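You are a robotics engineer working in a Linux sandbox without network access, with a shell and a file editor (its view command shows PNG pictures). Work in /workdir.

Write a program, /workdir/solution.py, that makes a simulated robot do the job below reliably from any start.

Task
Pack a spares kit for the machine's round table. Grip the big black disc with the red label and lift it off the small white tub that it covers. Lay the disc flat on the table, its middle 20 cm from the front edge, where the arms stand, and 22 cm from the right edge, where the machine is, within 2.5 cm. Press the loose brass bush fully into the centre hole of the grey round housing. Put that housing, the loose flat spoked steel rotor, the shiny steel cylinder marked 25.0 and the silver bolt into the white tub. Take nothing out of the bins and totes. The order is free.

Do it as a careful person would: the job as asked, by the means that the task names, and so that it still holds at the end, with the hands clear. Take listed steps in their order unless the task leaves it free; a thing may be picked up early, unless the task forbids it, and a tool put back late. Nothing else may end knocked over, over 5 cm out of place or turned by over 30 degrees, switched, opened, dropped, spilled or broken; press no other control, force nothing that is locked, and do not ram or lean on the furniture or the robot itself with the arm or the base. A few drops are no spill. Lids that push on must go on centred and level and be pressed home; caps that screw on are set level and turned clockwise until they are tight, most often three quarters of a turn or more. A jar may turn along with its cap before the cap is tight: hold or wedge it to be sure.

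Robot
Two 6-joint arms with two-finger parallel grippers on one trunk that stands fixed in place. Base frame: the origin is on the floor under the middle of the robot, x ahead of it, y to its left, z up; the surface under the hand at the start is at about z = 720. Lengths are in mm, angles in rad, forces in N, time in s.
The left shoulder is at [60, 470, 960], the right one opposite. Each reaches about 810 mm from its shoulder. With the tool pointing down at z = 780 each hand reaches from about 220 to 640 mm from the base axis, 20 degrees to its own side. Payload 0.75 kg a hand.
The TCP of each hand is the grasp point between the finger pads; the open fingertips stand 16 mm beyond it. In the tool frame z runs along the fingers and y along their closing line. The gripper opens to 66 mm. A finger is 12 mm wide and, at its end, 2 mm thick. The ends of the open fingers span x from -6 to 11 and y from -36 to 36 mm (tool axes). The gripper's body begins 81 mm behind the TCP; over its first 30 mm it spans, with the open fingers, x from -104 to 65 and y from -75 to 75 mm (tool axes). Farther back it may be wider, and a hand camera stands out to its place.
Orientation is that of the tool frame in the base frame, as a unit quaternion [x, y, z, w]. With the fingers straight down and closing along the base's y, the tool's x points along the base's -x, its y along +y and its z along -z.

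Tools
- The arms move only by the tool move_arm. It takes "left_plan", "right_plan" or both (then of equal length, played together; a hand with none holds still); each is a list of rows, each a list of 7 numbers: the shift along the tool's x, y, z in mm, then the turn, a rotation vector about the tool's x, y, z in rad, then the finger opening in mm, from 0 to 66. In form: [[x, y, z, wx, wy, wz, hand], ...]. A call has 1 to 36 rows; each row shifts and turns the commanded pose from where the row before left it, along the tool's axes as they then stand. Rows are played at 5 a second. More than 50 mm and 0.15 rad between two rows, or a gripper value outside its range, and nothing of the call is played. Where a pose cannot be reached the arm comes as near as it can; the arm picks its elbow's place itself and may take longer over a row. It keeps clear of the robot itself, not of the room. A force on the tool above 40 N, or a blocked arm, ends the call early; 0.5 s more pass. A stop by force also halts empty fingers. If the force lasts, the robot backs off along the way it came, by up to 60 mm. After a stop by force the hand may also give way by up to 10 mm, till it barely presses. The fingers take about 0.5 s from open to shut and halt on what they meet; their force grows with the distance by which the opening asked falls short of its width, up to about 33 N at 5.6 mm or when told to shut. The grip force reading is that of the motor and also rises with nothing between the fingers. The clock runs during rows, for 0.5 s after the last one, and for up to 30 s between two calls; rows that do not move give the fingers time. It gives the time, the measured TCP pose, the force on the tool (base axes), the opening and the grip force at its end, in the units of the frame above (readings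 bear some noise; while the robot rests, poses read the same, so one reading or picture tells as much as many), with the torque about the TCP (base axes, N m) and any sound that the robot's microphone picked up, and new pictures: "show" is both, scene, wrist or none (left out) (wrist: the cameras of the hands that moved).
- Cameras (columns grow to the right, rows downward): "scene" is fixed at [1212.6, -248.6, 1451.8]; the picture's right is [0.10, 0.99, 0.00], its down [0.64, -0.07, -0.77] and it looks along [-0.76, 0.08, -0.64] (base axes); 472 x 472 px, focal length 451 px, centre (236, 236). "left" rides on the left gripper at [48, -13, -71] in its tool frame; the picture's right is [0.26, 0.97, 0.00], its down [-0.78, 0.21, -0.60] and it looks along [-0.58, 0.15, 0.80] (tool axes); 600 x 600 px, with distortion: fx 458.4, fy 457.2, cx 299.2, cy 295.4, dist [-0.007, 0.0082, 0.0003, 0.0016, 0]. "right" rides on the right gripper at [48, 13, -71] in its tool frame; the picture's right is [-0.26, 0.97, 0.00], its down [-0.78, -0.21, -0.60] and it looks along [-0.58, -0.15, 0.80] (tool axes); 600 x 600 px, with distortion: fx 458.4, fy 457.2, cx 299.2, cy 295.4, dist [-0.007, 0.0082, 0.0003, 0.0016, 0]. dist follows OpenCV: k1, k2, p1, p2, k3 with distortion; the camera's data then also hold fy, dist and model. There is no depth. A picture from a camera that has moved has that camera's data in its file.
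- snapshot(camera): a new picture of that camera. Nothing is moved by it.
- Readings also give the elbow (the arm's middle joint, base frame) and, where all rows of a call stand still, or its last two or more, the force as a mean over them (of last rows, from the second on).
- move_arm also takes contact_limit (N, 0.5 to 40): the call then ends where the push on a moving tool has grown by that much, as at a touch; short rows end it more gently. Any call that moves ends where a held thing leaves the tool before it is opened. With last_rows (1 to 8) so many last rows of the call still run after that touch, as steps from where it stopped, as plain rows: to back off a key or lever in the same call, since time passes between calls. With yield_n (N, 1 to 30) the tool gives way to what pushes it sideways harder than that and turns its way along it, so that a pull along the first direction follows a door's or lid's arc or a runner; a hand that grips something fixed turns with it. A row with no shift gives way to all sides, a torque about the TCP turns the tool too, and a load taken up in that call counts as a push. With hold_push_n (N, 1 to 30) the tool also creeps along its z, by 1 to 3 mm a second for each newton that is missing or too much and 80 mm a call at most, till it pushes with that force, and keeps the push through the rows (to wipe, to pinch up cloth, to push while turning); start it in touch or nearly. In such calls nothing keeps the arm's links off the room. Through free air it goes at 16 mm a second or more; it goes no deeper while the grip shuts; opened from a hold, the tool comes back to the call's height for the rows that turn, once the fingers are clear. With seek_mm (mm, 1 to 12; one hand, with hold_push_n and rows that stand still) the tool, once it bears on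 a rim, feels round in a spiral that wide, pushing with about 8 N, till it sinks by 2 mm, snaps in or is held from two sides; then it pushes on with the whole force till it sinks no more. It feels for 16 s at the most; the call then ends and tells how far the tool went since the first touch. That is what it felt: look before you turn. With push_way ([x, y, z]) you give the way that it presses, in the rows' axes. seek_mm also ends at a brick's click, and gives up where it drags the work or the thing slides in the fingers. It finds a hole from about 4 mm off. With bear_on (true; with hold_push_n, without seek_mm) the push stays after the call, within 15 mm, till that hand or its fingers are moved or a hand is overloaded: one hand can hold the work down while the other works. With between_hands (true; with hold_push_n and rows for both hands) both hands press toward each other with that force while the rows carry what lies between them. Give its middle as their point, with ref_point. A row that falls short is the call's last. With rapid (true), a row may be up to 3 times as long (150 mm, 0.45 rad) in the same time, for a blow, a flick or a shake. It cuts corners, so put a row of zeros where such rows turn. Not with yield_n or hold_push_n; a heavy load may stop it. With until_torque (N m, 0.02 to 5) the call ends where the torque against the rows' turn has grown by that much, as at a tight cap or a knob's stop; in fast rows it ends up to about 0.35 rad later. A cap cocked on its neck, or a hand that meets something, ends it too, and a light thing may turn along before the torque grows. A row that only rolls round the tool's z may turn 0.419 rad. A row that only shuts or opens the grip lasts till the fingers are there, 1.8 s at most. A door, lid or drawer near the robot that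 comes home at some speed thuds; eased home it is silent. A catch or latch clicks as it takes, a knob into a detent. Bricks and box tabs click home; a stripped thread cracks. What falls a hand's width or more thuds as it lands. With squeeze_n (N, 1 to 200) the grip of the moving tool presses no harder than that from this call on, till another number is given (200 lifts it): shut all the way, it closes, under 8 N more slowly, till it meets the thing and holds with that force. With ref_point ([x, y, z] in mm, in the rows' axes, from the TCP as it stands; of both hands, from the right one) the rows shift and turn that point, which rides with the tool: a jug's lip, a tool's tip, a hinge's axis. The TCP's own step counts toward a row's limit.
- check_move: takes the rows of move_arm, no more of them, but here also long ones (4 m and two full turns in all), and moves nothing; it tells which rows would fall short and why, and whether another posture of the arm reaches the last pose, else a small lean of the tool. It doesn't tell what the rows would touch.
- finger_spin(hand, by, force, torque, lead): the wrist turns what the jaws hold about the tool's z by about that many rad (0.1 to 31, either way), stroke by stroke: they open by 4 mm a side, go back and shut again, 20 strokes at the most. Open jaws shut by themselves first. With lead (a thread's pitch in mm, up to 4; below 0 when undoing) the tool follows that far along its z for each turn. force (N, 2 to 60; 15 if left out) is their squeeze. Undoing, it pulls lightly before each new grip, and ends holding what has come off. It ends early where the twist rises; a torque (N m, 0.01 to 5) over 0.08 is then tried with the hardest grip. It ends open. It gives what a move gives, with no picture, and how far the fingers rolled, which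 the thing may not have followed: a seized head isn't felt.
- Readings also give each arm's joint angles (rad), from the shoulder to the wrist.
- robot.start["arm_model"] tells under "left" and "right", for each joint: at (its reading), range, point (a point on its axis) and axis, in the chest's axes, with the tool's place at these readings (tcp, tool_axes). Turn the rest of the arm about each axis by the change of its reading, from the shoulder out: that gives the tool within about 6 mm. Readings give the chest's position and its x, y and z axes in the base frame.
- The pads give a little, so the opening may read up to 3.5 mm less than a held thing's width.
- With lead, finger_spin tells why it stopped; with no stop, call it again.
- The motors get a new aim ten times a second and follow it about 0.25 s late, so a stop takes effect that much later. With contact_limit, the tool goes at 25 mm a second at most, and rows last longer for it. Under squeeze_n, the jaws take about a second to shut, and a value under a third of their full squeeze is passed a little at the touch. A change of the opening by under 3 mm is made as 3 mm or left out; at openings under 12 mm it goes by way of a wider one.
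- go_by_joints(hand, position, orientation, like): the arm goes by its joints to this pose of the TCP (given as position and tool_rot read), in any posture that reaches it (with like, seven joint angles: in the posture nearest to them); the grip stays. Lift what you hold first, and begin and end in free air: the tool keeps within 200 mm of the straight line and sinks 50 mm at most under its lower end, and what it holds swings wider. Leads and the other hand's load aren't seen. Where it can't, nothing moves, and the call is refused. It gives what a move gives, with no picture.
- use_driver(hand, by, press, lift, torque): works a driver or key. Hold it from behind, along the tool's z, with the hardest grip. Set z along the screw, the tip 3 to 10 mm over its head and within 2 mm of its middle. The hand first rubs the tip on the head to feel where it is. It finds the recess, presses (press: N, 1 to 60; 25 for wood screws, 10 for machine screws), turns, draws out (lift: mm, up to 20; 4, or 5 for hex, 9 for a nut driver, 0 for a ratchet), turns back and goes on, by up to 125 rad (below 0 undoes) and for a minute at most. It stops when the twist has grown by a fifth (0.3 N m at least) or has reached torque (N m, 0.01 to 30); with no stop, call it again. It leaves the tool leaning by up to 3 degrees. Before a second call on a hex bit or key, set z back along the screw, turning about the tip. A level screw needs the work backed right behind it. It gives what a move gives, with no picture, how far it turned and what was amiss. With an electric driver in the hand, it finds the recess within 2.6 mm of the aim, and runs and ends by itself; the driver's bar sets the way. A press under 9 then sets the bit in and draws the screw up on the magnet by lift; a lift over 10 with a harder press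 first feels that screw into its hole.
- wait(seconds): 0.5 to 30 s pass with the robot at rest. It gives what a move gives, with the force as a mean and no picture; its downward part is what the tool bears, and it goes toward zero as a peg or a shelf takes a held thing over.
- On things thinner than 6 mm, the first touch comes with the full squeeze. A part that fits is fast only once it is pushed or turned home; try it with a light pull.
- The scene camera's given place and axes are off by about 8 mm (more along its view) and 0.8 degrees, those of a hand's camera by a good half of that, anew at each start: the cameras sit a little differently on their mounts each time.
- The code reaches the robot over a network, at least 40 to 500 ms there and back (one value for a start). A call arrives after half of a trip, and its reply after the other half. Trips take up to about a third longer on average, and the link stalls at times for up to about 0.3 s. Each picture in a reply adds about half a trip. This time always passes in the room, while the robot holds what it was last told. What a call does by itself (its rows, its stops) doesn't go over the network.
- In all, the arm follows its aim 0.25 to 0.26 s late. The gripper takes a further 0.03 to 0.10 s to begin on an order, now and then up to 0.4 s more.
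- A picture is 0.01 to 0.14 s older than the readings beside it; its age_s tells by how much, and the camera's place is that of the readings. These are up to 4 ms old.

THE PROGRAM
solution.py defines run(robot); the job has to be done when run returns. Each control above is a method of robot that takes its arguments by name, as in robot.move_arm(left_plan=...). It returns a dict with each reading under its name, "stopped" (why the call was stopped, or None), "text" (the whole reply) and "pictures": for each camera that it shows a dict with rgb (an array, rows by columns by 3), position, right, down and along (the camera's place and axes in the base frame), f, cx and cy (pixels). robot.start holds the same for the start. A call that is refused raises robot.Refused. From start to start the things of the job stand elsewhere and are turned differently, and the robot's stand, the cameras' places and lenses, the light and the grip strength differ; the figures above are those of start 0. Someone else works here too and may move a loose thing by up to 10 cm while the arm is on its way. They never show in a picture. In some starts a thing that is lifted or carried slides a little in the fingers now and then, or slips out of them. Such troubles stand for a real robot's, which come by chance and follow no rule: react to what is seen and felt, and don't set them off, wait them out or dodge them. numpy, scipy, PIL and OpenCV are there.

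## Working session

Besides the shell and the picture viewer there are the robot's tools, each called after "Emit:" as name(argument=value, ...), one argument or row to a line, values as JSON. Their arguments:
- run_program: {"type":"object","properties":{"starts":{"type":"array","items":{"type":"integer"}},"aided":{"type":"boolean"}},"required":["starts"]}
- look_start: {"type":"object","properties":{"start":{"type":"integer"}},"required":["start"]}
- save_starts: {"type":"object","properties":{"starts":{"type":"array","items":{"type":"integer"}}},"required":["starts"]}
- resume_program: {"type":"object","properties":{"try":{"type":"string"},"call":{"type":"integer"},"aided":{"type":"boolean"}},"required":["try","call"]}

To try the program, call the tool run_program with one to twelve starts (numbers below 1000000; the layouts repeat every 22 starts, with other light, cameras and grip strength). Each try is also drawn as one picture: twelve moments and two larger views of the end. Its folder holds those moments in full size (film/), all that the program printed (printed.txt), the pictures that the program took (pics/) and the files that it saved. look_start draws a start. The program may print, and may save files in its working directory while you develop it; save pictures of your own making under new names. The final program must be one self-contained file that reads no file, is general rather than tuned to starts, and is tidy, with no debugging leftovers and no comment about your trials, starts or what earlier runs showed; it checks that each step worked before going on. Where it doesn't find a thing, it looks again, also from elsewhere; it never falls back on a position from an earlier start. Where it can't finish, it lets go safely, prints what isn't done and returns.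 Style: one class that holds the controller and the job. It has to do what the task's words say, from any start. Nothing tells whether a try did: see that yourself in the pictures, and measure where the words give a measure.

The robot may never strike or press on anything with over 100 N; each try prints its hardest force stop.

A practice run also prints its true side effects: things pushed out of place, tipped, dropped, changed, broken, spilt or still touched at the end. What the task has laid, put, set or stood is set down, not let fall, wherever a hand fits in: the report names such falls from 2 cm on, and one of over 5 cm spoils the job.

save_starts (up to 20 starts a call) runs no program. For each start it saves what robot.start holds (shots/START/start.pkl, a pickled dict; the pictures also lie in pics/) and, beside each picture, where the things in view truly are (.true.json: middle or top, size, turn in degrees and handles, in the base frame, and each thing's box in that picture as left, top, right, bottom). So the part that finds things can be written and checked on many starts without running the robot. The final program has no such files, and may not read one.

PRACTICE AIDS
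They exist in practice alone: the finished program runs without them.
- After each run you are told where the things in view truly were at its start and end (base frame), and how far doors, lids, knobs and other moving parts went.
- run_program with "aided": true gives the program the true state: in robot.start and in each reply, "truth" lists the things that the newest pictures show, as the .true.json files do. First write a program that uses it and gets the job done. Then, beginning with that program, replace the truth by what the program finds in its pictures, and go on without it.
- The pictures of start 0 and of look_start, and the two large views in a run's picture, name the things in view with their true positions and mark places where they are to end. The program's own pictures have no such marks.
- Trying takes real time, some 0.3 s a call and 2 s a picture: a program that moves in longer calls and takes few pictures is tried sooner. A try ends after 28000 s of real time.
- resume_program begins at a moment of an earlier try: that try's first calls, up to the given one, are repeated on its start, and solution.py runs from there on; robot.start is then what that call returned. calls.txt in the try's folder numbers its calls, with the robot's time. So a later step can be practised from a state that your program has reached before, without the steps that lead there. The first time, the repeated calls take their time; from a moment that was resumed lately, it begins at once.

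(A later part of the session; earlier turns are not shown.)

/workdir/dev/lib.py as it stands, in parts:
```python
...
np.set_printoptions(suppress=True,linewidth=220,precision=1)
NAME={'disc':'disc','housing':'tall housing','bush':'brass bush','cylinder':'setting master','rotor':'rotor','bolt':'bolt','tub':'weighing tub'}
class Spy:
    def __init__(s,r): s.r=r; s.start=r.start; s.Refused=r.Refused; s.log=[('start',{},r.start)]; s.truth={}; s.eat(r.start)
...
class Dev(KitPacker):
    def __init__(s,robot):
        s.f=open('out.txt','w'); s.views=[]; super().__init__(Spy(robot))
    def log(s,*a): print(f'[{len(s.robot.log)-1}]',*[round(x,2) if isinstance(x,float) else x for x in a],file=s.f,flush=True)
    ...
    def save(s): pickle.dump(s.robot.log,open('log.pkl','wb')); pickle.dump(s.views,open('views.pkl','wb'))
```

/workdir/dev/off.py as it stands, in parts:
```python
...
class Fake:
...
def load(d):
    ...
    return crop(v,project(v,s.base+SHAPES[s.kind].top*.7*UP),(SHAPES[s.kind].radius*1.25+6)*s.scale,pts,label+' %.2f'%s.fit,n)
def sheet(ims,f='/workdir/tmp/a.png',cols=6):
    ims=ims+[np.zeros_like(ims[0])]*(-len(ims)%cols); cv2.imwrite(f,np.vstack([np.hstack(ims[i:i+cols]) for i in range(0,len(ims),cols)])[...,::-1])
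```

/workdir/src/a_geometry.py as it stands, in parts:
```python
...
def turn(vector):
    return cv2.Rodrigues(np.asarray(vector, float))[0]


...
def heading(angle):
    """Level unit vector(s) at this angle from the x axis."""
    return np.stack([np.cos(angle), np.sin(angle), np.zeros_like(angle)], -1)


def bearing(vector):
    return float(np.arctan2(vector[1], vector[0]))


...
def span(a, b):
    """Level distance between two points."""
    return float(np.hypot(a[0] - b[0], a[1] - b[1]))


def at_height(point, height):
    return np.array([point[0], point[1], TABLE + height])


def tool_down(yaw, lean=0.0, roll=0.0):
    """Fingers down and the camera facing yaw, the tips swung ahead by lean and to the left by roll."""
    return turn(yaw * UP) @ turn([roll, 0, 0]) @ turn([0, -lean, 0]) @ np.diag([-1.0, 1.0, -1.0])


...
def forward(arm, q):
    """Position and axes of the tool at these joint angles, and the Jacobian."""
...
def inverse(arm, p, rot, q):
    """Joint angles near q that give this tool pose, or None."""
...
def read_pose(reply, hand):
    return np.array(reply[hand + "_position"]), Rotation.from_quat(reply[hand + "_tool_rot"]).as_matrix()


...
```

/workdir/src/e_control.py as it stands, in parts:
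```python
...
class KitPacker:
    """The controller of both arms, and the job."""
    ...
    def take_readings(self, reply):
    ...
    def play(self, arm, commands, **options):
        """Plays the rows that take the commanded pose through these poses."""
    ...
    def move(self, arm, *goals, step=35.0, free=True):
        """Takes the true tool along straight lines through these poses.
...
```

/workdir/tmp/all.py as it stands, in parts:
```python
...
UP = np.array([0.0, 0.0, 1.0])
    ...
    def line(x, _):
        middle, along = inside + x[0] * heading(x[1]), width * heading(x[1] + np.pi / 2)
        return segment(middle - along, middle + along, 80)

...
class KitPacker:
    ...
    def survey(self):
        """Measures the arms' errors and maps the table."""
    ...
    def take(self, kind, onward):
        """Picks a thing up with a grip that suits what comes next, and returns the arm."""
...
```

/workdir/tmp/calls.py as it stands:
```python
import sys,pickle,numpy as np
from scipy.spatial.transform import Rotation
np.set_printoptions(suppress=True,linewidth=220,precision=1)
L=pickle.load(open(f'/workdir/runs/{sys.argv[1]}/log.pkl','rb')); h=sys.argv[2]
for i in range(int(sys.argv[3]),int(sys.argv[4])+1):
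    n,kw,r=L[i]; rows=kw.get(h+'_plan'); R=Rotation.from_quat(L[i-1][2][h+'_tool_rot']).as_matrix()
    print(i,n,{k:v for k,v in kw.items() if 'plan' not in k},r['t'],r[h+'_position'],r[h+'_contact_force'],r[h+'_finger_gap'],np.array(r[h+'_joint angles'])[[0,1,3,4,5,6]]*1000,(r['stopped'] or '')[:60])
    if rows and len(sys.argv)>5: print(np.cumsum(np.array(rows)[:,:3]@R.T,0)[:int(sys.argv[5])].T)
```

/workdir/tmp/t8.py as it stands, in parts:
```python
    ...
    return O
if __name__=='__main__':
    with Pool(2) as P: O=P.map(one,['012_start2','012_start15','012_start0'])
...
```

```bash
cd /workdir; python3 tmp/calls.py 013_start2 right 41 56 9 | grep -v '^\[\[\|^ \[.*[^]]\]$' ; grep -n "mv r" runs/011_start0/out.txt | sed -n 8,24p | cut -c1-220
```

```text
41 move_arm {} 113.6 [508.3, -6.5, 813.3] [6.5, 7.4, -1.3] 22.1 [ 801.  915. 1009.    2.  754.    0.] stopped in row 7 (right hand): the force on the tool passed 
 [31.9 63.5 64.6 64.6 64.6 38.7 38.7]]
42 move_arm {} 115.2 [506.5, -9.0, 816.6] [6.0, 7.2, -0.6] 22.1 [801. 915. 990.  -2. 801.   7.] stopped in row 5 (right hand): the force on the tool passed 
 [ 34.3  68.2  82.2  99.4 113.3 118.7 115.7 115.7 115.8]]
43 move_arm {} 117.0 [506.9, -7.6, 818.1] [-1.6, -1.5, -12.8] 22.1 [801. 915. 988.   5. 798.  -2.] 
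 [36.5 36.5 36.5 36.5 36.5 36.5]]
44 move_arm {} 118.5 [503.6, -9.6, 818.8] [1.5, 0.1, 0.9] 22.1 [801. 913. 977.  10. 834.  -3.] stopped in row 4 (right hand): the force on the tool passed 
 [32.6 45.8 62.1 75.3 80.4 77.5 77.5 77.5 77.6]]
45 move_arm {} 120.3 [504.1, -7.6, 819.8] [1.8, 2.0, -13.5] 22.1 [801. 913. 979.  17. 824.  -5.] 
 [36.2 36.2 36.2 36.2 36.2 36.2]]
46 move_arm {} 121.5 [502.1, -8.7, 818.0] [7.8, 7.6, -1.9] 22.1 [801. 911. 986.  23. 826.  -7.] stopped in row 3 (right hand): the force on the tool passed 
 [32.  45.2 61.5 74.7 79.7 76.8 76.9 76.9 77. ]]
47 move_arm {} 123.3 [503.1, -7.6, 819.7] [-1.8, -3.3, -15.4] 22.1 [801. 911. 981.  21. 826.  -7.] 
 [36.2 36.2 36.2 36.2 36.2 36.2]]
48 move_arm {} 124.8 [501.5, -9.5, 824.3] [-1.9, -0.1, -1.0] 22.1 [801. 911. 960.  21. 871.  -7.] stopped in row 4 (right hand): the force on the tool passed 
 [32.6 45.9 62.3 75.6 80.7 77.9 77.9 78.  78. ]]
49 move_arm {} 126.6 [501.1, -8.3, 825.3] [1.6, 2.4, -13.4] 22.1 [801. 909. 960.  28. 871.  -9.] 
 [36.1 36.1 36.1 36.1 36.1 36.1]]
50 move_arm {} 128.2 [498.8, -11.1, 828.3] [7.0, 6.2, -0.4] 22.1 [801. 909. 944.  24. 913.   2.] stopped in row 4 (right hand): the force on the tool passed 
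 [31.3 43.6 58.9 71.2 75.9 73.1 73.1 73.2 73.3]]
51 move_arm {} 129.9 [499.4, -10.8, 829.3] [-1.8, -1.0, -13.1] 22.1 [801. 908. 942.  24. 911.   2.] 
 [35.7 35.7 35.7 35.7 35.7 35.7]]
52 move_arm {} 131.4 [498.0, -12.4, 832.8] [-0.1, -0.4, -1.1] 22.1 [801. 908. 927.  23. 946.   9.] stopped in row 4 (right hand): the force on the tool passed 
 [30.9 42.7 57.2 69.  73.5 70.7 70.8 70.9 71. ]]
53 move_arm {} 132.8 [496.3, -13.0, 832.3] [-3.1, -3.4, 0.0] 22.1 [801. 908. 927.  28. 953.   5.] stopped in row 3 (right hand): the force on the tool passed 
 [ 32.6  64.9  76.1  90.1 101.4 105.7 103.  103.  103.1]]
54 move_arm {} 134.5 [497.3, -11.7, 833.3] [8.1, 8.7, -12.9] 22.1 [801. 908. 927.  31. 948.   2.] 
 [35.3 35.3 35.3 35.3 35.3 35.3]]
55 move_arm {} 136.1 [495.0, -14.2, 836.3] [-2.3, -2.9, -0.8] 22.1 [801. 906. 911.  31. 986.   3.] stopped in row 4 (right hand): the force on the tool passed 
 [30.6 41.7 55.6 66.7 71.  68.3 68.3 68.4 68.5]]
56 move_arm {} 137.8 [495.3, -12.1, 837.0] [-1.9, -1.5, -14.4] 22.1 [801. 906. 911.  38. 977.   2.] 
 [35.1 35.1 35.1 35.1 35.1 35.1]]
37:[26]   mv r t 64.5 to [ 541. -157.  810.] err [-0.3 -0.3  1.4] way [-1  1  1  1 -1 -1] eq [ 0.6 -2.8  0.3 -2.5  4.1  0.9] F [-11.4, -7.4, -1.4] el 1.13 gap 44.9
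60:[29]   mv r t 69.1 to [ 541. -157.  870.] err [ -3.4  -2.7 -13.8] way [-1 -1 -1  1  1 -1] eq [-0.4 19.2  8.3 -1.1  0.8 -1.5] F [6.3, 5.4, -7.5] el 1.07 gap 22.5
61:[30]   mv r t 70.9 to [ 541. -157.  870.] err [-0.8  0.1 -7.6] way [ 1 -1 -1  1 -1  1] eq [ 0.2 14.  -1.2  2.4 -2.2 -0.8] F [2.3, 1.4, -7.5] el 1.07 gap 22.5
62:[31]   mv r t 72.7 to [ 541. -157.  870.] err [-1.2 -0.8 -7. ] way [ 0 -1  1 -1  1  1] eq [ 0.2 13.8 -3.4 -0.6  5.2  0.3] F [8.7, 6.6, -6.5] el 1.07 gap 22.5
63:[32]   mv r t 74.7 to [ 541. -157.  870.] err [-3.  -1.3 -1.6] way [ 0 -1  1  1 -1 -1] eq [ 0.4 -4.8 13.4  1.6  0.1  1.7] F [-8.1, -5.0, -7.9] el 1.07 gap 22.5
64:[33]   mv r t 76.6 to [ 541. -157.  870.] err [-1.8 -1.1 -6.8] way [-1  1 -1 -1  0 -1] eq [ 0.3 10.9  1.2 -0.7  3.6  1. ] F [-0.4, 0.5, -8.0] el 1.07 gap 22.5
65:[34]   mv r t 78.5 to [ 541. -157.  870.] err [-0.1 -0.1 -0.6] way [-1 -1 -1  1 -1 -1] eq [ 0.   2.3 -2.8 -0.1  3.3  1.9] F [0.7, 1.3, -8.3] el 1.07 gap 22.5
66:[37]   mv r t 83.2 to [ 520. -380.  870.] err [2.  2.1 3.3] way [-1 -1  1  1 -1 -1] eq [ 2.5 -4.  -4.4  2.6 -2.6 -6.6] F [8.3, 2.0, -4.4] el 1.69 gap 22.5
67:[38]   mv r t 85.6 to [ 520. -380.  800.] err [-0.5  0.6  0.3] way [-1  1  1 -1 -1  1] eq [ 0.7 -0.2 -1.4  2.7  4.8 -3.4] F [4.3, 1.8, -6.8] el 1.74 gap 22.5
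68:[40]   mv r t 88.4 to [ 520. -380.  782.] err [1.9 0.2 4. ] way [-1  1  1 -1 -1  1] eq [ 1.1 -8.1 -0.3 -6.  -2.   7.1] F [2.7, -1.0, -4.2] el 1.75 gap 22.5
71:[42]   mv r t 92.9 to [ 520. -380.  905.] err [-0.6 -0.1 -1.4] way [-1 -1 -1  1  1 -1] eq [ 0.7 -0.3  5.5 -2.  -5.9  0.7] F [1.9, 0.1, -1.5] el 1.64 gap 45.5
73:[45]   mv r t 97.9 to [ 524. -167.  892.] err [-1.4 -0.7 -0.1] way [ 1  1 -1  1  1 -1] eq [-0.8 -2.5  5.   2.9  2.9 -2.1] F [-8.7, -5.4, -2.2] el 0.88 gap 65.9
75:[47]   mv r t 100.7 to [ 513. -179.  836.] err [1.5 1.  2. ] way [-1 -1  1 -1 -1 -1] eq [-0.6 -0.9 -4.   3.6 -1.8 -7. ] F [-0.3, -1.0, -2.7] el 1.60 gap 65.9
76:[49]   mv r t 104.0 to [ 509. -210.  910.] err [-0.3  0.6 -0.7] way [-1  1 -1  1  1 -1] eq [ 1.5  3.  -3.2 -1.   3.4  0.7] F [1.9, 1.1, -0.6] el 1.36 gap 65.9
```

View /workdir/runs/013_start2/film.png

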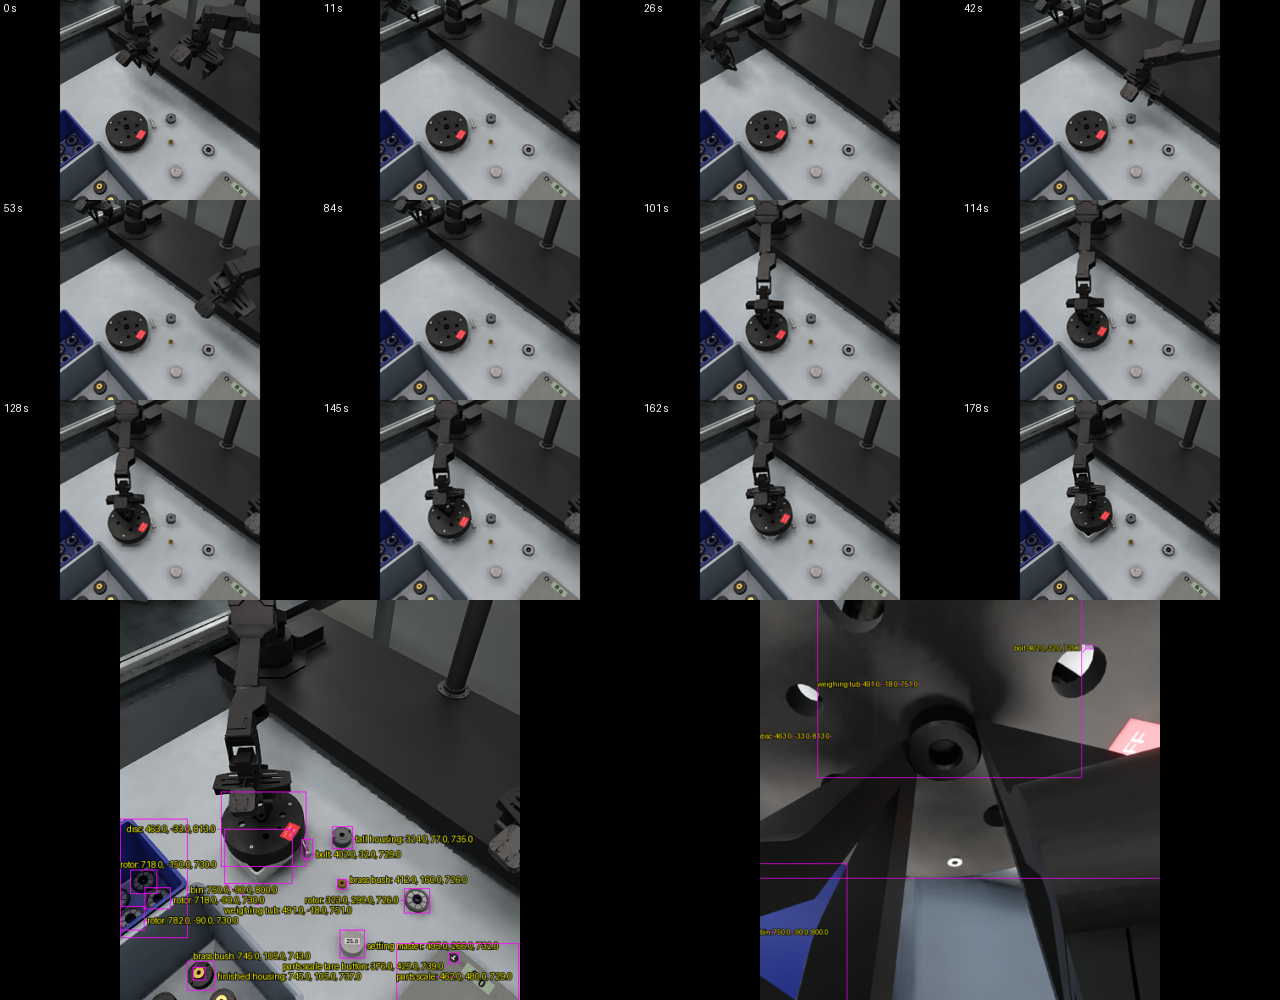

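```bash
cd /workdir; cat >> dev/lib.py <<'E'
def resume(robot,d,call):
    L=pickle.load(open(f'/workdir/runs/{d}/log.pkl','rb')); now=robot.start
    class W:
        start=L[0][2]; Refused=robot.Refused
        def __getattr__(s,n): return getattr(robot,n)
    J=Dev(W()); J.take_readings(now)
    for h,a in J.arms.items():
        for n,kw,r in L[1:call+1]:
            if n=='go_by_joints' and kw['hand']==h: a.command=np.array(kw['position']),Rotation.from_quat(kw['orientation']).as_matrix()
            for row in kw.get(h+'_plan') or []:
                p,rot=a.command; a.command=p+rot@row[:3],rot@turn(row[3:6]); a.opening=row[6]
            if r['stopped'] and kw.get(h+'_plan'): a.command=read_pose(r,h)
    return J
E
head -40 runs/013_start2/calls.txt | tail -8
cat > solution.py <<'E'
import sys; sys.path.insert(0,'/workdir/dev')
from lib import *
def run(robot):
    J=resume(robot,'013_start2',34); a=J.arms['right']
    q0=a.q.copy(); qc=inverse(a,*a.command,q0); J.log(1000*(qc-q0))
    for k in range(1,22):
        q=qc+np.array([0,-0.008*k,0,0,0,0])
        try: J.play(a,[forward(a,q)[:2]]*3)
        except Setback as e: J.log(e); break
        J.log(k,'lead',1000*(q-a.q),'moved',1000*(a.q-q0),J.reply['right_contact_force'],J.reply['right_wrist_torque'],a.p)
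E
```

```text
33 100.6 s move_arm
34 101.5 s move_arm
35 103.7 s move_arm
36 105.1 s move_arm
37 106.3 s move_arm
38 108.2 s move_arm
39 110.2 s move_arm
40 111.7 s move_arm
```

Emit:
resume_program(
  try="013_start2",
  call=34,
)

```text
start 2: the program ran to its end; ended at 112 s after 9 calls; force stops 1, the hardest at 40 N; side effects: disc is still touched; picture: runs/014_start2/film.png
truly, at the start (base frame, mm): disc middle [522.0, 0.0, 773.0], turned -90.0 degrees; stores table top [320.0, -50.0, 720.0], turned -90.0 degrees; tall housing middle [324.0, 77.0, 735.0], turned -18.0 degrees; rotor middle [323.0, 299.0, 726.0], turned 15.0 degrees; weighing tub middle [522.0, 0.0, 750.0], turned -90.0 degrees; setting master middle [495.0, 266.0, 732.0], turned 134.0 degrees; bolt middle [402.0, 32.0, 729.0], turned -117.0 degrees; brass bush middle [412.0, 160.0, 726.0], turned -90.0 degrees; rotor middle [718.0, -90.0, 730.0], turned -65.0 degrees; parts scale tare button middle [376.0, 425.0, 739.0], slid to -0.0 (shut 0.0, open 2.0); bin middle [750.0, -90.0, 800.0], turned -90.0 degrees; rotor middle [718.0, -150.0, 730.0], turned -40.0 degrees
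truly, at the end (base frame, mm): disc middle [522.0, 1.0, 775.0], turned -90.0 degrees; stores table top [320.0, -50.0, 720.0], turned -90.0 degrees; tall housing middle [324.0, 77.0, 735.0], turned -18.0 degrees; rotor middle [323.0, 299.0, 726.0], turned 15.0 degrees; weighing tub middle [521.0, -1.0, 750.0], turned -90.0 degrees; setting master middle [495.0, 266.0, 732.0], turned 134.0 degrees; bolt middle [402.0, 32.0, 729.0], turned -117.0 degrees; brass bush middle [412.0, 160.0, 726.0], turned -90.0 degrees; rotor middle [718.0, -90.0, 730.0], turned -65.0 degrees; bin middle [750.0, -90.0, 800.0], turned -90.0 degrees; brass bush middle [745.0, 105.0, 743.0], turned 10.0 degrees; rotor middle [718.0, -150.0, 730.0], turned -40.0 degrees; finished housing middle [745.0, 105.0, 737.0], turned 10.0 degrees; parts scale tare button middle [376.0, 425.0, 739.0], slid to -0.0 (shut 0.0, open 2.0); rotor middle [782.0, -90.0, 730.0], turned 10.0 degrees; brass bush middle [745.0, 175.0, 743.0], turned -40.0 degrees
truly, parts that move: parts scale tare button slides from 0 (shut) to 2 (open) mm: -0 at the start, -0 to -0 on the way, -0 at the end; machine cleaner bottle trigger turns from 0 (shut) to 20 (open) degrees: -0 at the start, -0 to -0 on the way, -0 at the end
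```

```bash
cd /workdir; cat runs/014*/out.txt | cut -c1-220
```

```text
[0] [ -0.2 -25.9 -11.2   2.6  -4.6  -1.8]
[1] 1 lead [ -0.8 -34.  -10.1   6.1  -6.4  -4.6] moved [ 0.6  0.1 -1.1 -3.5  1.8  2.9] [8.0, 8.1, -1.8] [-0.33, 0.44, -0.05] [518.4  -0.4 808.8]
[2] 2 lead [ -0.8 -42.  -10.1   6.1  -6.4  -4.7] moved [ 0.6  0.1 -1.1 -3.5  1.8  2.9] [12.1, 11.6, -4.1] [-0.4, 0.49, -0.04] [518.4  -0.4 808.8]
[3] 3 lead [ -0.8 -50.  -10.1   6.1  -6.4  -4.7] moved [ 0.6  0.1 -1.1 -3.5  1.8  2.9] [16.4, 17.7, -6.7] [-0.31, 0.44, -0.04] [518.4  -0.4 808.8]
[4] 4 lead [ -0.8 -57.1  -9.1   6.4 -12.6  -4.7] moved [ 0.6 -0.8 -2.1 -3.8  8.   2.9] [2.3, 1.1, -8.4] [-0.03, 0.15, -0.05] [518.   -0.9 809.1]
[5] 5 lead [ -0.6 -62.5 -16.    0.    0.6  -4.4] moved [ 0.4 -3.4  4.8  2.6 -5.2  2.6] [7.0, 6.8, -10.7] [0.23, -0.11, 0.0] [518.   -0.  809.5]
[6] 6 lead [ -0.1 -70.7 -13.7  -0.9  -6.1  -1.3] moved [-0.1 -3.2  2.5  3.5  1.5 -0.5] [12.7, 11.9, -12.6] [-0.04, 0.18, -0.01] [517.8  -0.5 809.6]
[7] 7 lead [ -0.8 -78.7 -11.8  -0.4  -7.9  -2.3] moved [ 0.6 -3.2  0.6  3.   3.4  0.5] [9.9, 10.0, -13.8] [0.21, -0.05, 0.01] [517.7  -0.1 810.1]
[8] 8 lead [ -1.3 -86.3 -10.2   4.3  -9.   -5.8] moved [ 1.1 -3.6 -1.  -1.7  4.5  4. ] [12.2, 12.8, -16.6] [0.15, 0.03, -0.01] [518.1  -0.  810.9]
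[9] the right arm was stopped: stopped in row 3 (right hand): the force on the tool passed its limit at 40 N (the readings are from after the stop); the commanded pose is now the measured one
```

```bash
cd /workdir; cat > solution.py <<'E'
import sys; sys.path.insert(0,'/workdir/dev')
from lib import *
def run(robot):
    J=resume(robot,'013_start2',34); a=J.arms['right']
    q0=a.q.copy(); qc=inverse(a,*a.command,q0); J.log(1000*(qc-q0))
    for k in range(1,26):
        q=qc+np.array([0,-0.040-0.004*k,-0.015-0.003*k,0,-0.008,0])
        try: J.play(a,[forward(a,q)[:2]]*3)
        except Setback as e: J.log(e); break
        J.log(k,'lead',1000*(q-a.q),'moved',1000*(a.q-q0),J.reply['right_contact_force'],J.reply['right_wrist_torque'],a.p)
E
```

```text
(no output)
```

Emit:
resume_program(
  try="013_start2",
  call=34,
)

```text
start 2: the program ran to its end; ended at 117 s after 13 calls; force stops 1, the hardest at 40 N; side effects: disc is still touched; disc does not stay where it was left; picture: runs/015_start2/film.png
truly, at the start (base frame, mm): disc middle [522.0, 0.0, 773.0], turned -90.0 degrees; stores table top [320.0, -50.0, 720.0], turned -90.0 degrees; tall housing middle [324.0, 77.0, 735.0], turned -18.0 degrees; rotor middle [323.0, 299.0, 726.0], turned 15.0 degrees; weighing tub middle [522.0, 0.0, 750.0], turned -90.0 degrees; setting master middle [495.0, 266.0, 732.0], turned 134.0 degrees; bolt middle [402.0, 32.0, 729.0], turned -117.0 degrees; brass bush middle [412.0, 160.0, 726.0], turned -90.0 degrees; rotor middle [718.0, -90.0, 730.0], turned -65.0 degrees; parts scale tare button middle [376.0, 425.0, 739.0], slid to -0.0 (shut 0.0, open 2.0); bin middle [750.0, -90.0, 800.0], turned -90.0 degrees; rotor middle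 [718.0, -150.0, 730.0], turned -40.0 degrees
truly, at the end (base frame, mm): disc middle [534.0, 13.0, 799.0], turned -90.0 degrees; stores table top [320.0, -50.0, 720.0], turned -90.0 degrees; tall housing middle [324.0, 77.0, 735.0], turned -18.0 degrees; rotor middle [323.0, 299.0, 726.0], turned 15.0 degrees; weighing tub middle [533.0, 11.0, 750.0], turned -90.0 degrees; setting master middle [495.0, 266.0, 732.0], turned 134.0 degrees; bolt middle [402.0, 32.0, 729.0], turned -117.0 degrees; brass bush middle [412.0, 160.0, 726.0], turned -90.0 degrees; rotor middle [718.0, -90.0, 730.0], turned -65.0 degrees; bin middle [750.0, -90.0, 800.0], turned -90.0 degrees; brass bush middle [745.0, 105.0, 743.0], turned 10.0 degrees; finished housing middle [745.0, 105.0, 737.0], turned 10.0 degrees; rotor middle [718.0, -150.0, 730.0], turned -40.0 degrees; parts scale tare button middle [376.0, 425.0, 739.0], slid to -0.0 (shut 0.0, open 2.0); brass bush middle [745.0, 175.0, 743.0], turned -40.0 degrees; finished housing middle [745.0, 175.0, 737.0], turned -40.0 degrees
truly, parts that move: parts scale tare button slides from 0 (shut) to 2 (open) mm: -0 at the start, -0 to -0 on the way, -0 at the end
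```

```bash
cd /workdir; cat runs/015*/out.txt | cut -c1-220
```

```text
[0] [ -0.2 -25.9 -11.2   2.6  -4.6  -1.8]
[1] 1 lead [ -1.2 -68.9 -10.4   7.7 -15.6  -6.2] moved [  1.   -1.  -18.8  -5.1   3.    4.4] [8.1, 7.0, -12.4] [-0.35, 0.45, 0.0] [521.8   3.2 816.2]
[2] 2 lead [ -0.7 -73.  -11.5  -3.2  -7.5   0.1] moved [  0.5  -0.9 -20.7   5.8  -5.1  -1.9] [8.8, 9.6, -14.6] [0.34, -0.25, -0.01] [522.4   5.2 817.7]
[3] 3 lead [ -0.9 -77.2 -11.4  -1.4 -13.   -1.2] moved [  0.7  -0.7 -23.8   4.    0.4  -0.6] [2.7, 2.9, -14.6] [0.32, -0.27, 0.01] [522.4   5.1 818.2]
[4] 4 lead [ -1.1 -79.8 -14.8   0.  -12.1  -2.3] moved [  0.9  -2.  -23.4   2.6  -0.5   0.5] [5.5, 6.5, -15.6] [-0.05, 0.05, -0.02] [522.6   5.2 819. ]
[5] 5 lead [ -0.3 -83.2 -16.2  -3.7 -11.5   3.6] moved [  0.1  -2.7 -25.    6.3  -1.1  -5.4] [7.3, 8.5, -14.9] [-0.28, 0.37, -0.02] [523.1   5.6 820.1]
[6] 6 lead [ -0.8 -85.2 -21.9   0.3  -7.1  -1.3] moved [  0.6  -4.7 -22.4   2.3  -5.4  -0.4] [3.6, 3.0, -17.5] [0.2, -0.08, -0.04] [523.4   5.7 820.9]
[7] 7 lead [  0.4 -88.4 -22.5  -3.8  -7.4   5.2] moved [ -0.6  -5.5 -24.7   6.4  -5.2  -7. ] [7.4, 6.5, -17.4] [-0.14, 0.27, -0.04] [524.1   6.  822.3]
[8] 8 lead [ -0.8 -91.6 -19.1   0.7 -11.   -0.7] moved [  0.6  -6.3 -31.2   1.9  -1.6  -1.1] [4.4, 4.6, -18.9] [0.18, -0.04, -0.03] [524.8   7.1 825. ]
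[9] 9 lead [ -0.5 -94.5 -14.1   1.7 -11.1   0.6] moved [  0.3  -7.4 -39.1   0.9  -1.5  -2.4] [4.4, 3.0, -19.8] [0.39, -0.26, -0.03] [526.6   8.5 828.8]
[10] 10 lead [ -0.2 -98.5  -9.4   0.9 -14.6   1.5] moved [  0.   -7.4 -46.9   1.7   2.1  -3.3] [4.8, 4.2, -19.2] [0.36, -0.24, -0.02] [527.7   9.5 831.5]
[11] 11 lead [  -0.2 -100.6  -13.7    0.8  -13.1    4.3] moved [  0.   -9.3 -45.5   1.8   0.5  -6.1] [7.1, 8.0, -20.1] [0.32, -0.2, -0.01] [527.8   9.6 832.4]
[12] 12 lead [   0.1 -104.1  -15.1   -3.2  -11.6    5.2] moved [ -0.3  -9.8 -47.1   5.8  -0.9  -7. ] [21.1, 22.8, -20.0] [-0.28, 0.43, -0.02] [528.1  10.3 833.5]
[13] the right arm was stopped: stopped in row 3 (right hand): the force on the tool passed its limit at 40 N (the readings are from after the stop); the commanded pose is now the measured one
```

```bash
cd /workdir; cat > solution.py <<'E'
import sys; sys.path.insert(0,'/workdir/dev')
from lib import *
def run(robot):
    J=resume(robot,'013_start2',34); a=J.arms['right']
    p0,rot=a.p.copy(),a.rot.copy(); inw=-heading(bearing(p0-a.shoulder)+0.15)
    def ramp():
        q0=a.q.copy(); J.log('lever',span(a.p,a.shoulder),'D',np.linalg.norm(a.p-200*a.rot[:,2]-a.shoulder))
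        for k in range(0,12):
            q=q0+np.array([0,-0.052-0.007*k,-0.016-0.001*k,0,-0.012,0])
            try: J.play(a,[forward(a,q)[:2]]*3)
            except Setback as e: J.log(e); break
            J.log(k,'lead',1000*(q-a.q),'moved',1000*(a.q-q0),J.reply['right_contact_force'],a.p)
            if a.q[1]-q0[1]<-0.02: break
    for d in (40,80,120,160):
        for _ in range(3):
            try: J.move(a,(p0+d*inw,rot),step=8,free=False); break
            except Setback as e: J.log(e)
        ramp()
        J.move(a,(p0+d*inw,rot),step=8,free=False)
E
```

```text
(no output)
```

Emit:
resume_program(
  try="013_start2",
  call=34,
)

```text
start 2: the program ran to its end; ended at 146 s after 27 calls; force stops 1, the hardest at 40 N; side effects: weigh tub was pushed out of place; disc is still touched; picture: runs/016_start2/film.png
truly, at the start (base frame, mm): disc middle [522.0, 0.0, 773.0], turned -90.0 degrees; stores table top [320.0, -50.0, 720.0], turned -90.0 degrees; tall housing middle [324.0, 77.0, 735.0], turned -18.0 degrees; rotor middle [323.0, 299.0, 726.0], turned 15.0 degrees; weighing tub middle [522.0, 0.0, 750.0], turned -90.0 degrees; setting master middle [495.0, 266.0, 732.0], turned 134.0 degrees; bolt middle [402.0, 32.0, 729.0], turned -117.0 degrees; brass bush middle [412.0, 160.0, 726.0], turned -90.0 degrees; rotor middle [718.0, -90.0, 730.0], turned -65.0 degrees; parts scale tare button middle [376.0, 425.0, 739.0], slid to -0.0 (shut 0.0, open 2.0); bin middle [750.0, -90.0, 800.0], turned -90.0 degrees; rotor middle [718.0, -150.0, 730.0], turned -40.0 degrees
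truly, at the end (base frame, mm): disc middle [430.0, -129.0, 778.0], turned -91.0 degrees; stores table top [320.0, -50.0, 720.0], turned -90.0 degrees; tall housing middle [324.0, 77.0, 735.0], turned -18.0 degrees; rotor middle [323.0, 299.0, 726.0], turned 15.0 degrees; weighing tub middle [431.0, -125.0, 750.0], turned -92.0 degrees; setting master middle [495.0, 266.0, 732.0], turned 134.0 degrees; bolt middle [402.0, 32.0, 729.0], turned -117.0 degrees; parts scale tare button middle [376.0, 425.0, 739.0], slid to -0.0 (shut 0.0, open 2.0); rotor middle [718.0, -150.0, 730.0], turned -40.0 degrees; brass bush middle [412.0, 160.0, 726.0], turned -90.0 degrees; rotor middle [718.0, -90.0, 730.0], turned -65.0 degrees; parts scale middle [462.0, 480.0, 729.0], turned -90.0 degrees; bin middle [750.0, -90.0, 800.0], turned -90.0 degrees; rotor middle [782.0, -150.0, 730.0], turned 35.0 degrees; rotor middle [782.0, -90.0, 730.0], turned 10.0 degrees; brass bush middle [745.0, 105.0, 743.0], turned 10.0 degrees
truly, parts that move: parts scale tare button slides from 0 (shut) to 2 (open) mm: -0 at the start, -0 to -0 on the way, -0 at the end
```

```bash
cd /workdir; cat runs/016*/out.txt | cut -c1-200
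```

```text
[1]   mv r t 104.8 to [495. -33. 809.] err [-0.4  0.7  0.1] D 513 F [7.5, 9.7, 0.1] gap 22.1  
[1] lever 616.81 D 512.8
[2] 0 lead [ -0.2 -51.1 -17.5   1.4  -9.1  -0.5] moved [ 0.2 -0.9  1.5 -1.4 -2.9  0.5] [3.6, 2.8, -7.1] [494.7 -32.1 809. ]
[3] 1 lead [ -0.5 -58.3 -17.3   1.2  -5.9  -0.6] moved [ 0.5 -0.7  0.3 -1.2 -6.1  0.6] [7.1, 6.8, -8.1] [495.2 -31.3 809.7]
[4] 2 lead [  0.1 -64.1 -18.1   0.5  -7.1   0.5] moved [-0.1 -1.9  0.1 -0.5 -4.9 -0.5] [-3.3, -3.9, -12.1] [495.4 -31.5 810.3]
[5] 3 lead [ -0.1 -70.2 -17.6   0.6  -9.7   0.3] moved [ 0.1 -2.8 -1.4 -0.6 -2.3 -0.3] [8.1, 7.8, -14.6] [495.5 -31.3 811.2]
[6] 4 lead [  0.3 -76.2 -18.5  -2.   -8.2   2.7] moved [-0.3 -3.8 -1.5  2.  -3.8 -2.7] [8.9, 8.5, -15.9] [495.8 -31.  812. ]
[7] 5 lead [  0.  -81.5 -19.5  -0.5  -7.6   2. ] moved [-0.  -5.5 -1.5  0.5 -4.4 -2. ] [11.8, 11.8, -16.7] [496.  -30.7 813.1]
[8] 6 lead [ -0.4 -88.  -19.1   1.5  -7.7   0.1] moved [ 0.4 -6.  -2.9 -1.5 -4.3 -0.1] [8.8, 7.8, -20.5] [496.3 -30.3 813.9]
[9] 7 lead [  0.3 -93.4 -20.8  -1.5  -6.1   3. ] moved [-0.3 -7.6 -2.2  1.5 -5.9 -3. ] [10.7, 9.6, -21.6] [496.6 -30.2 814.8]
[10] 8 lead [  -0.1 -100.3  -18.7   -0.1   -9.1   -0.2] moved [ 0.1 -7.7 -5.3  0.1 -2.9  0.2] [18.0, 18.6, -22.2] [496.9 -29.8 815.7]
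[11] 9 lead [  -0.4 -106.7  -16.9    1.3  -10.3   -0.8] moved [ 0.4 -8.3 -8.1 -1.3 -1.7  0.8] [12.1, 12.9, -25.3] [497.4 -29.2 817. ]
[12] the right arm was stopped: stopped in row 3 (right hand): the force on the tool passed its limit at 40 N (the readings are from after the stop); the commanded pose is now the measured one
[13]   mv r t 119.6 to [495. -33. 809.] err [1.2 1.3 6. ] D 513 F [0.8, 0.4, -6.6] gap 22.1  
[14]   mv r t 122.8 to [472. -65. 809.] err [0.4 1.7 1.6] D 474 F [2.8, 4.3, -9.2] gap 22.1  
[14] lever 578.71 D 473.64
[15] 0 lead [  0.2 -48.2 -13.5  -1.1  -2.4   0.8] moved [-0.2 -3.8 -2.5  1.1 -9.6 -0.8] [2.5, 2.6, -15.2] [474.3 -61.5 814.3]
[16] 1 lead [  0.8 -49.1 -13.1  -4.5  -0.8   5. ] moved [ -0.8  -9.9  -3.9   4.5 -11.2  -5. ] [4.6, 4.7, -15.5] [475.5 -60.4 818.5]
[17] 2 lead [  0.4 -45.9 -14.6  -3.8   1.    3.7] moved [ -0.4 -20.1  -3.4   3.8 -13.   -3.7] [4.9, 5.2, -15.5] [476.5 -59.2 824.5]
[18]   mv r t 128.7 to [472. -65. 809.] err [0.8 0.8 5. ] D 473 F [-1.7, -0.4, -6.5] gap 22.1  
[19]   mv r t 131.8 to [448. -98. 809.] err [0.2 1.5 2.4] D 433 F [-1.4, 1.3, -7.3] gap 22.1  
[19] lever 538.99 D 433.36
[20] 0 lead [  0.6 -41.9 -12.9 -18.9  -8.4  18.9] moved [ -0.6 -10.1  -3.1  18.9  -3.6 -18.9] [-0.7, 0.8, -15.4] [450.4 -93.6 817.9]
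[21] 1 lead [  0.8 -41.4 -12.4  -4.7  -1.5  11. ] moved [ -0.8 -17.6  -4.6   4.7 -10.5 -11. ] [5.9, 4.0, -15.1] [453.  -92.4 823.2]
[22] 2 lead [  0.7 -43.6 -11.8 -11.6  -2.4  15.8] moved [ -0.7 -22.4  -6.2  11.6  -9.6 -15.8] [2.7, 3.8, -14.8] [453.5 -91.3 826.3]
[23]   mv r t 137.7 to [448. -98. 809.] err [0.8 2.2 5.3] D 434 F [0.6, 1.9, -8.1] gap 22.1  
[24]   mv r t 140.9 to [ 425. -130.  809.] err [0.  1.3 2.2] D 394 F [-3.6, 0.4, -9.8] gap 22.1  
[24] lever 499.44 D 394.19
[25] 0 lead [ -0.6 -39.8 -14.1 -30.6  -2.4  29.5] moved [  0.6 -12.2  -1.9  30.6  -9.6 -29.5] [-1.6, 2.1, -15.1] [ 427.3 -125.3  818.6]
[26] 1 lead [ -0.3 -37.8 -14.2 -27.3  -0.   30.2] moved [  0.3 -21.2  -2.8  27.3 -12.  -30.2] [1.4, 2.0, -15.3] [ 429.  -124.2  823.7]
[27]   mv r t 145.6 to [ 425. -130.  809.] err [0.2 0.7 4.9] D 394 F [-6.6, -4.3, -6.3] gap 22.1  
```

```bash
cd /workdir; cat > tmp/leads.py <<'E'
import sys; sys.path.insert(0,'/workdir/dev')
from off import *
import lib
def data(d):
    L=pickle.load(open(f'/workdir/runs/{d}/log.pkl','rb')); J=Dev.__new__(Dev); J.f=sys.stdout; KitPacker.__init__(J,Spy(Fake(L[0][2]))); out=[]
    for i,(n,kw,r) in enumerate(L[1:],1):
        prev={h:a.q.copy() for h,a in J.arms.items()}; J.take_readings(r)
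        for h,a in J.arms.items():
            if n=='go_by_joints' and kw['hand']==h: a.command=np.array(kw['position']),Rotation.from_quat(kw['orientation']).as_matrix()
            C=[]
            for row in kw.get(h+'_plan') or []:
                p,rot=a.command; a.command=p+rot@row[:3],rot@turn(row[3:6]); C.append(a.command)
            if r['stopped'] and C: a.command=read_pose(r,h); continue
            rows=np.array(kw.get(h+'_plan') or [[0]*7])
            if len(C)>=8 and not kw.get('hold_push_n') and abs(rows[-1,:6]).max()<1e-9 and abs(rows[-3,:6]).max()<1e-9 and abs(rows[-2,:6]).max()>1e-9:
                qh=inverse(a,*C[-3],a.q); qb=inverse(a,*C[-7],a.q); qs=inverse(a,*C[-1],a.q)
                if qh is None or qb is None or qs is None: continue
                lever=abs(forward(a,a.q)[2][2]); 
                out.append(dict(h=h,i=i,lead=qh-a.q,way=np.sign(qh-qs),mv=qh-qb,lever=lever,q=a.q.copy(),gap=a.gap,shut=rows[-1,6]==0,tot=a.q-prev[h]))
    return out
if __name__=='__main__':
    import glob
    D={d:data(d) for d in sys.argv[1:]}; pickle.dump(D,open('/workdir/tmp/leads.pkl','wb'))
    W=np.full((2*420,3*600,3),255,np.uint8); cols=[(255,0,0),(0,160,0),(0,0,255),(200,120,0),(160,0,160),(0,160,160),(0,0,0),(120,120,120),(255,120,120),(120,120,255),(120,200,0),(90,50,0)]
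    for j in range(6):
        x0,y0=j%3*600,j//3*420+210; sc=4000 if j in(1,2) else 12000
        for t in range(-50,51,10 if j in (1,2) else 5):
            y=int(y0-t*sc/1000)
            if abs(y-y0)<205: cv2.line(W,(x0,y),(x0+590,y),(220,220,220) if t else (0,0,0)); cv2.putText(W,str(t),(x0,y),0,.35,(0,0,0))
        for t in range(0,701,100): cv2.line(W,(int(x0+30+t*.8),y0-200),(int(x0+30+t*.8),y0+200),(230,230,230))
        for c,(d,R) in zip(cols,D.items()):
            for r in R:
                if abs(r['mv'][j])>0.002 and np.sign(r['mv'][j])==r['way'][j]:
                    cv2.circle(W,(int(x0+30+.8*r['lever'][j if j in(1,2,4) else 1]),int(y0-sc*r['lead'][j])),4 if r['shut'] else 2,c,1 if r['shut'] else -1) if r['h']=='right' else cv2.drawMarker(W,(int(x0+30+.8*r['lever'][j if j in(1,2,4) else 1]),int(y0-sc*r['lead'][j])),c,cv2.MARKER_CROSS if not r['shut'] else cv2.MARKER_DIAMOND,6)
    cv2.imwrite('/workdir/tmp/a.png',W[...,::-1])
E
python3 tmp/leads.py 009_start0 011_start0 012_start0 012_start2 012_start15 013_start2
```

```text
Traceback (most recent call last):
  File "/workdir/tmp/leads.py", line 23, in <module>
    D={d:data(d) for d in sys.argv[1:]}; pickle.dump(D,open('/workdir/tmp/leads.pkl','wb'))
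         ~~~~^^^
  File "/workdir/tmp/leads.py", line 7, in data
    prev={h:a.q.copy() for h,a in J.arms.items()}; J.take_readings(r)
                                                   ~~~~~~~~~~~~~~~^^^
  File "/workdir/tmp/all.py", line 730, in take_readings
    q = np.array(reply[hand + "_joint angles"])[JOINTS]
                 ~~~~~^^^^^^^^^^^^^^^^^^^^^^^^
KeyError: 'left_joint angles'
```

View /workdir/tmp/a.png

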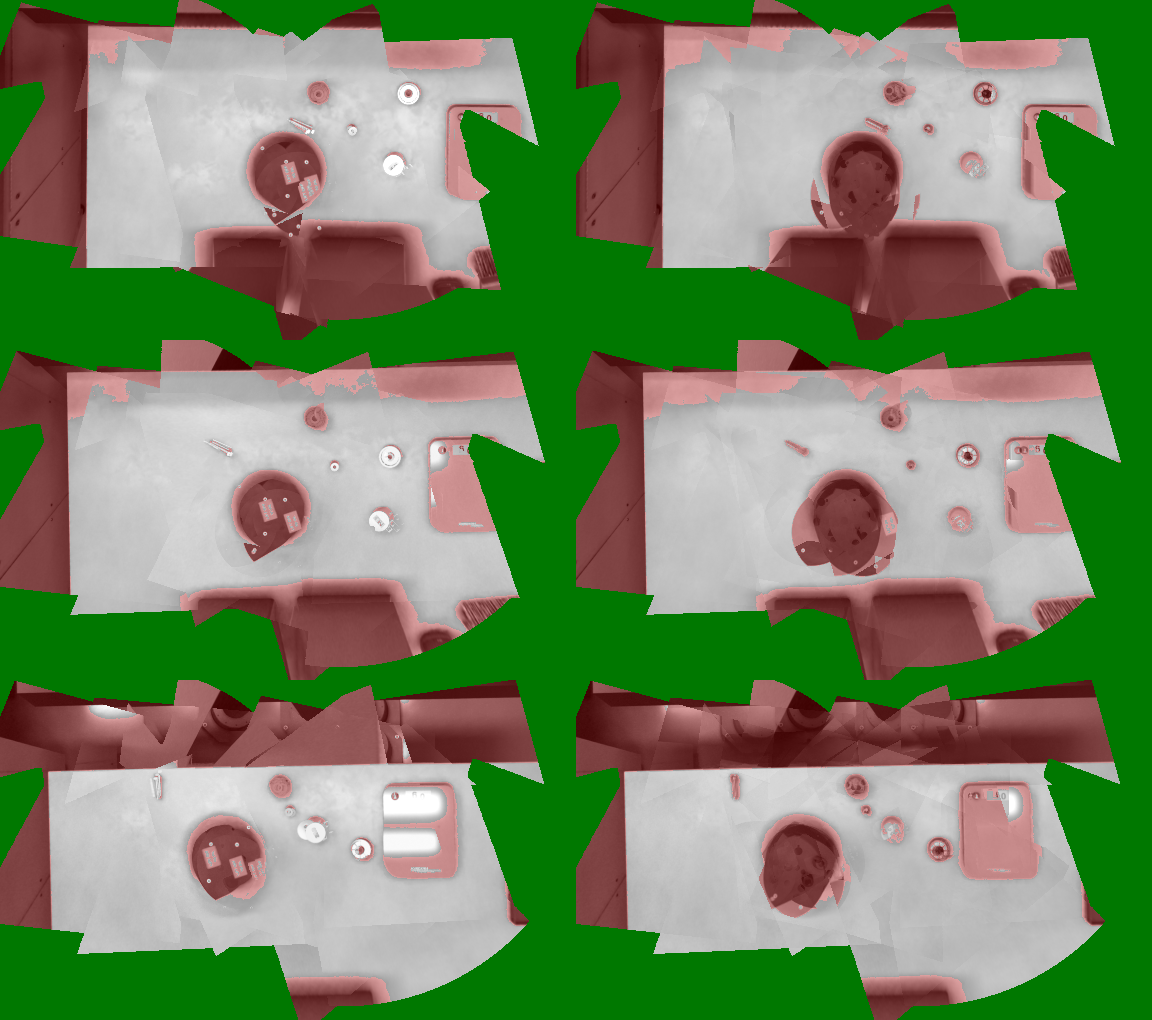

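```bash
cd /workdir; sed -i "s/        prev={h:a.q.copy()/        if 'left_joint angles' not in r: continue\n        prev={h:a.q.copy()/" tmp/leads.py; python3 tmp/leads.py 009_start0 011_start0 012_start0 012_start2 012_start15 013_start2
```

```text
(no output)
```

View /workdir/tmp/a.png

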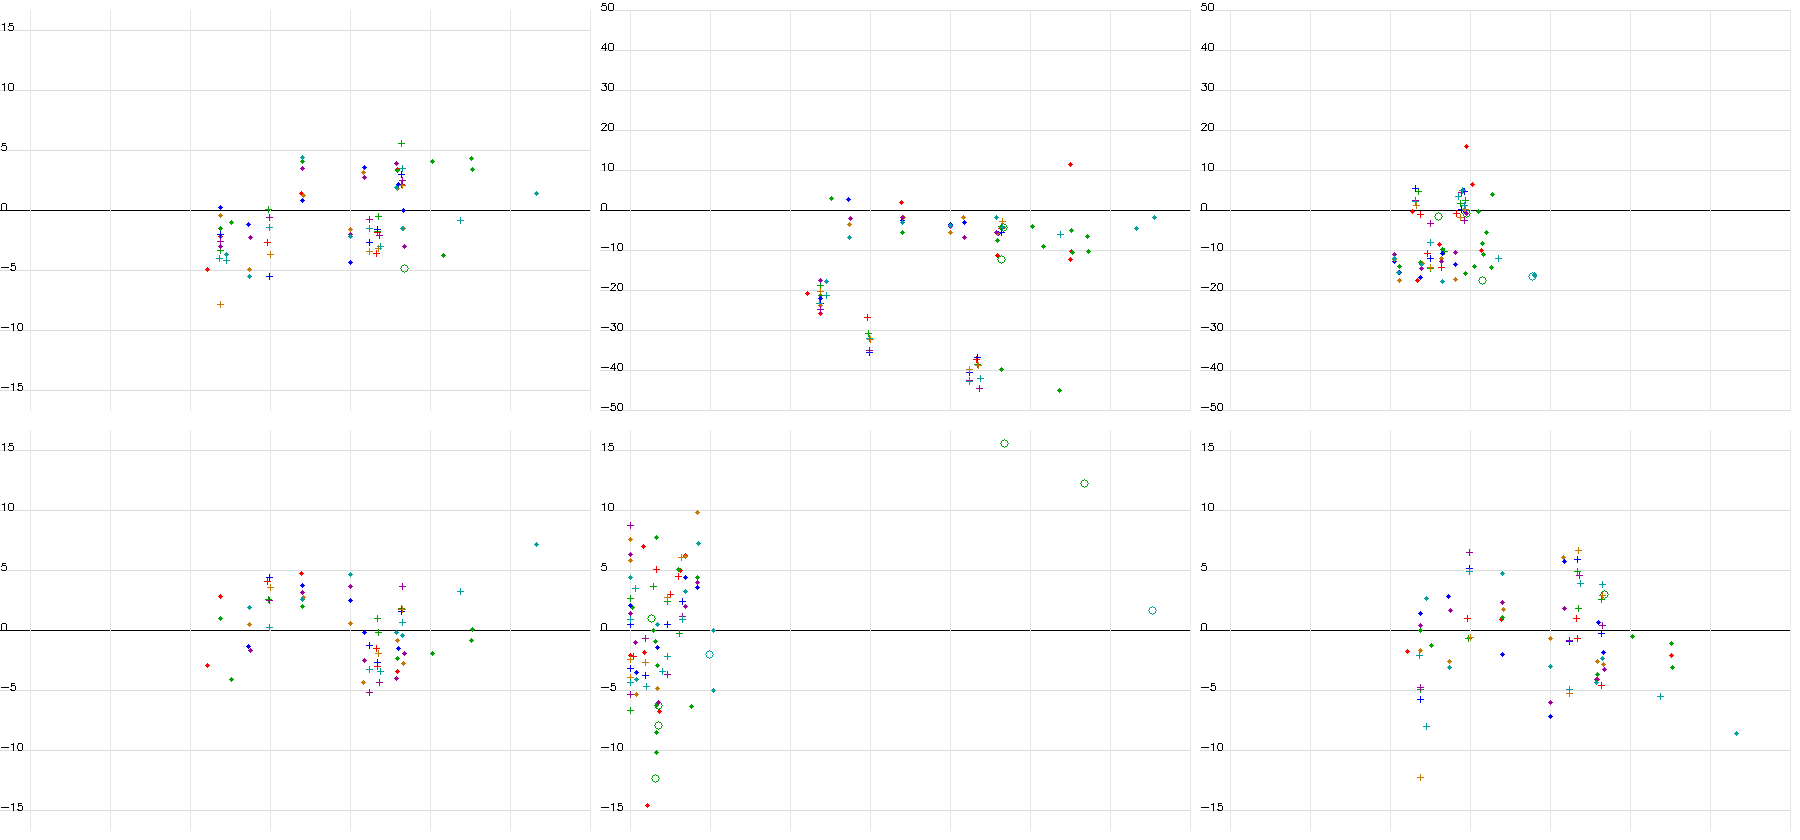

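```bash
cd /workdir; cat > solution.py <<'E'
import sys; sys.path.insert(0,'/workdir/dev')
from lib import *
def run(robot):
    J=Dev(robot)
    try: go(J)
    finally: J.save()
def go(J):
    J.survey(); a=J.arms['left']
    def ramp():
        q0=a.q.copy(); out=[]
        for k in range(0,7):
            q=q0+np.array([0,-0.040-0.009*k,-0.014-0.001*k,0,-0.004,0])
            try: J.play(a,[forward(a,q)[:2]]*3)
            except Setback as e: out.append('stop'); break
            out.append('%.0f/%.0f/%.0f'%(1000*(q-a.q)[1],1000*(a.q-q0)[1],a and J.reply['left_contact_force'][2]))
            if a.q[1]-q0[1]<-0.025: break
        J.log('RAMP lever %.0f D %.0f'%(span(a.p,a.shoulder),np.linalg.norm(a.p-200*a.rot[:,2]-a.shoulder)),a.held and a.held.kind,out)
    def series(S):
        b=np.radians(-47)
        for lever,lean in S:
            rot=tool_down(b,np.radians(lean)); p=at_height(a.shoulder+lever*heading(b),125)
            for _ in range(3):
                try: J.move(a,(p+25*UP,rot),(p,rot),step=20); break
                except Setback as e: J.log(e)
            ramp()
    series([(400,0),(500,0),(550,0),(600,15),(650,30),(690,42)])
    J.take('cylinder',lambda arm,lean: Record(cost=0) if arm is a else None)
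    J.move(a,(at_height(a.p,150),a.rot))
    series([(400,0),(500,0),(550,0),(600,15),(600,30),(650,30),(690,42)])
E
```

```text
(no output)
```

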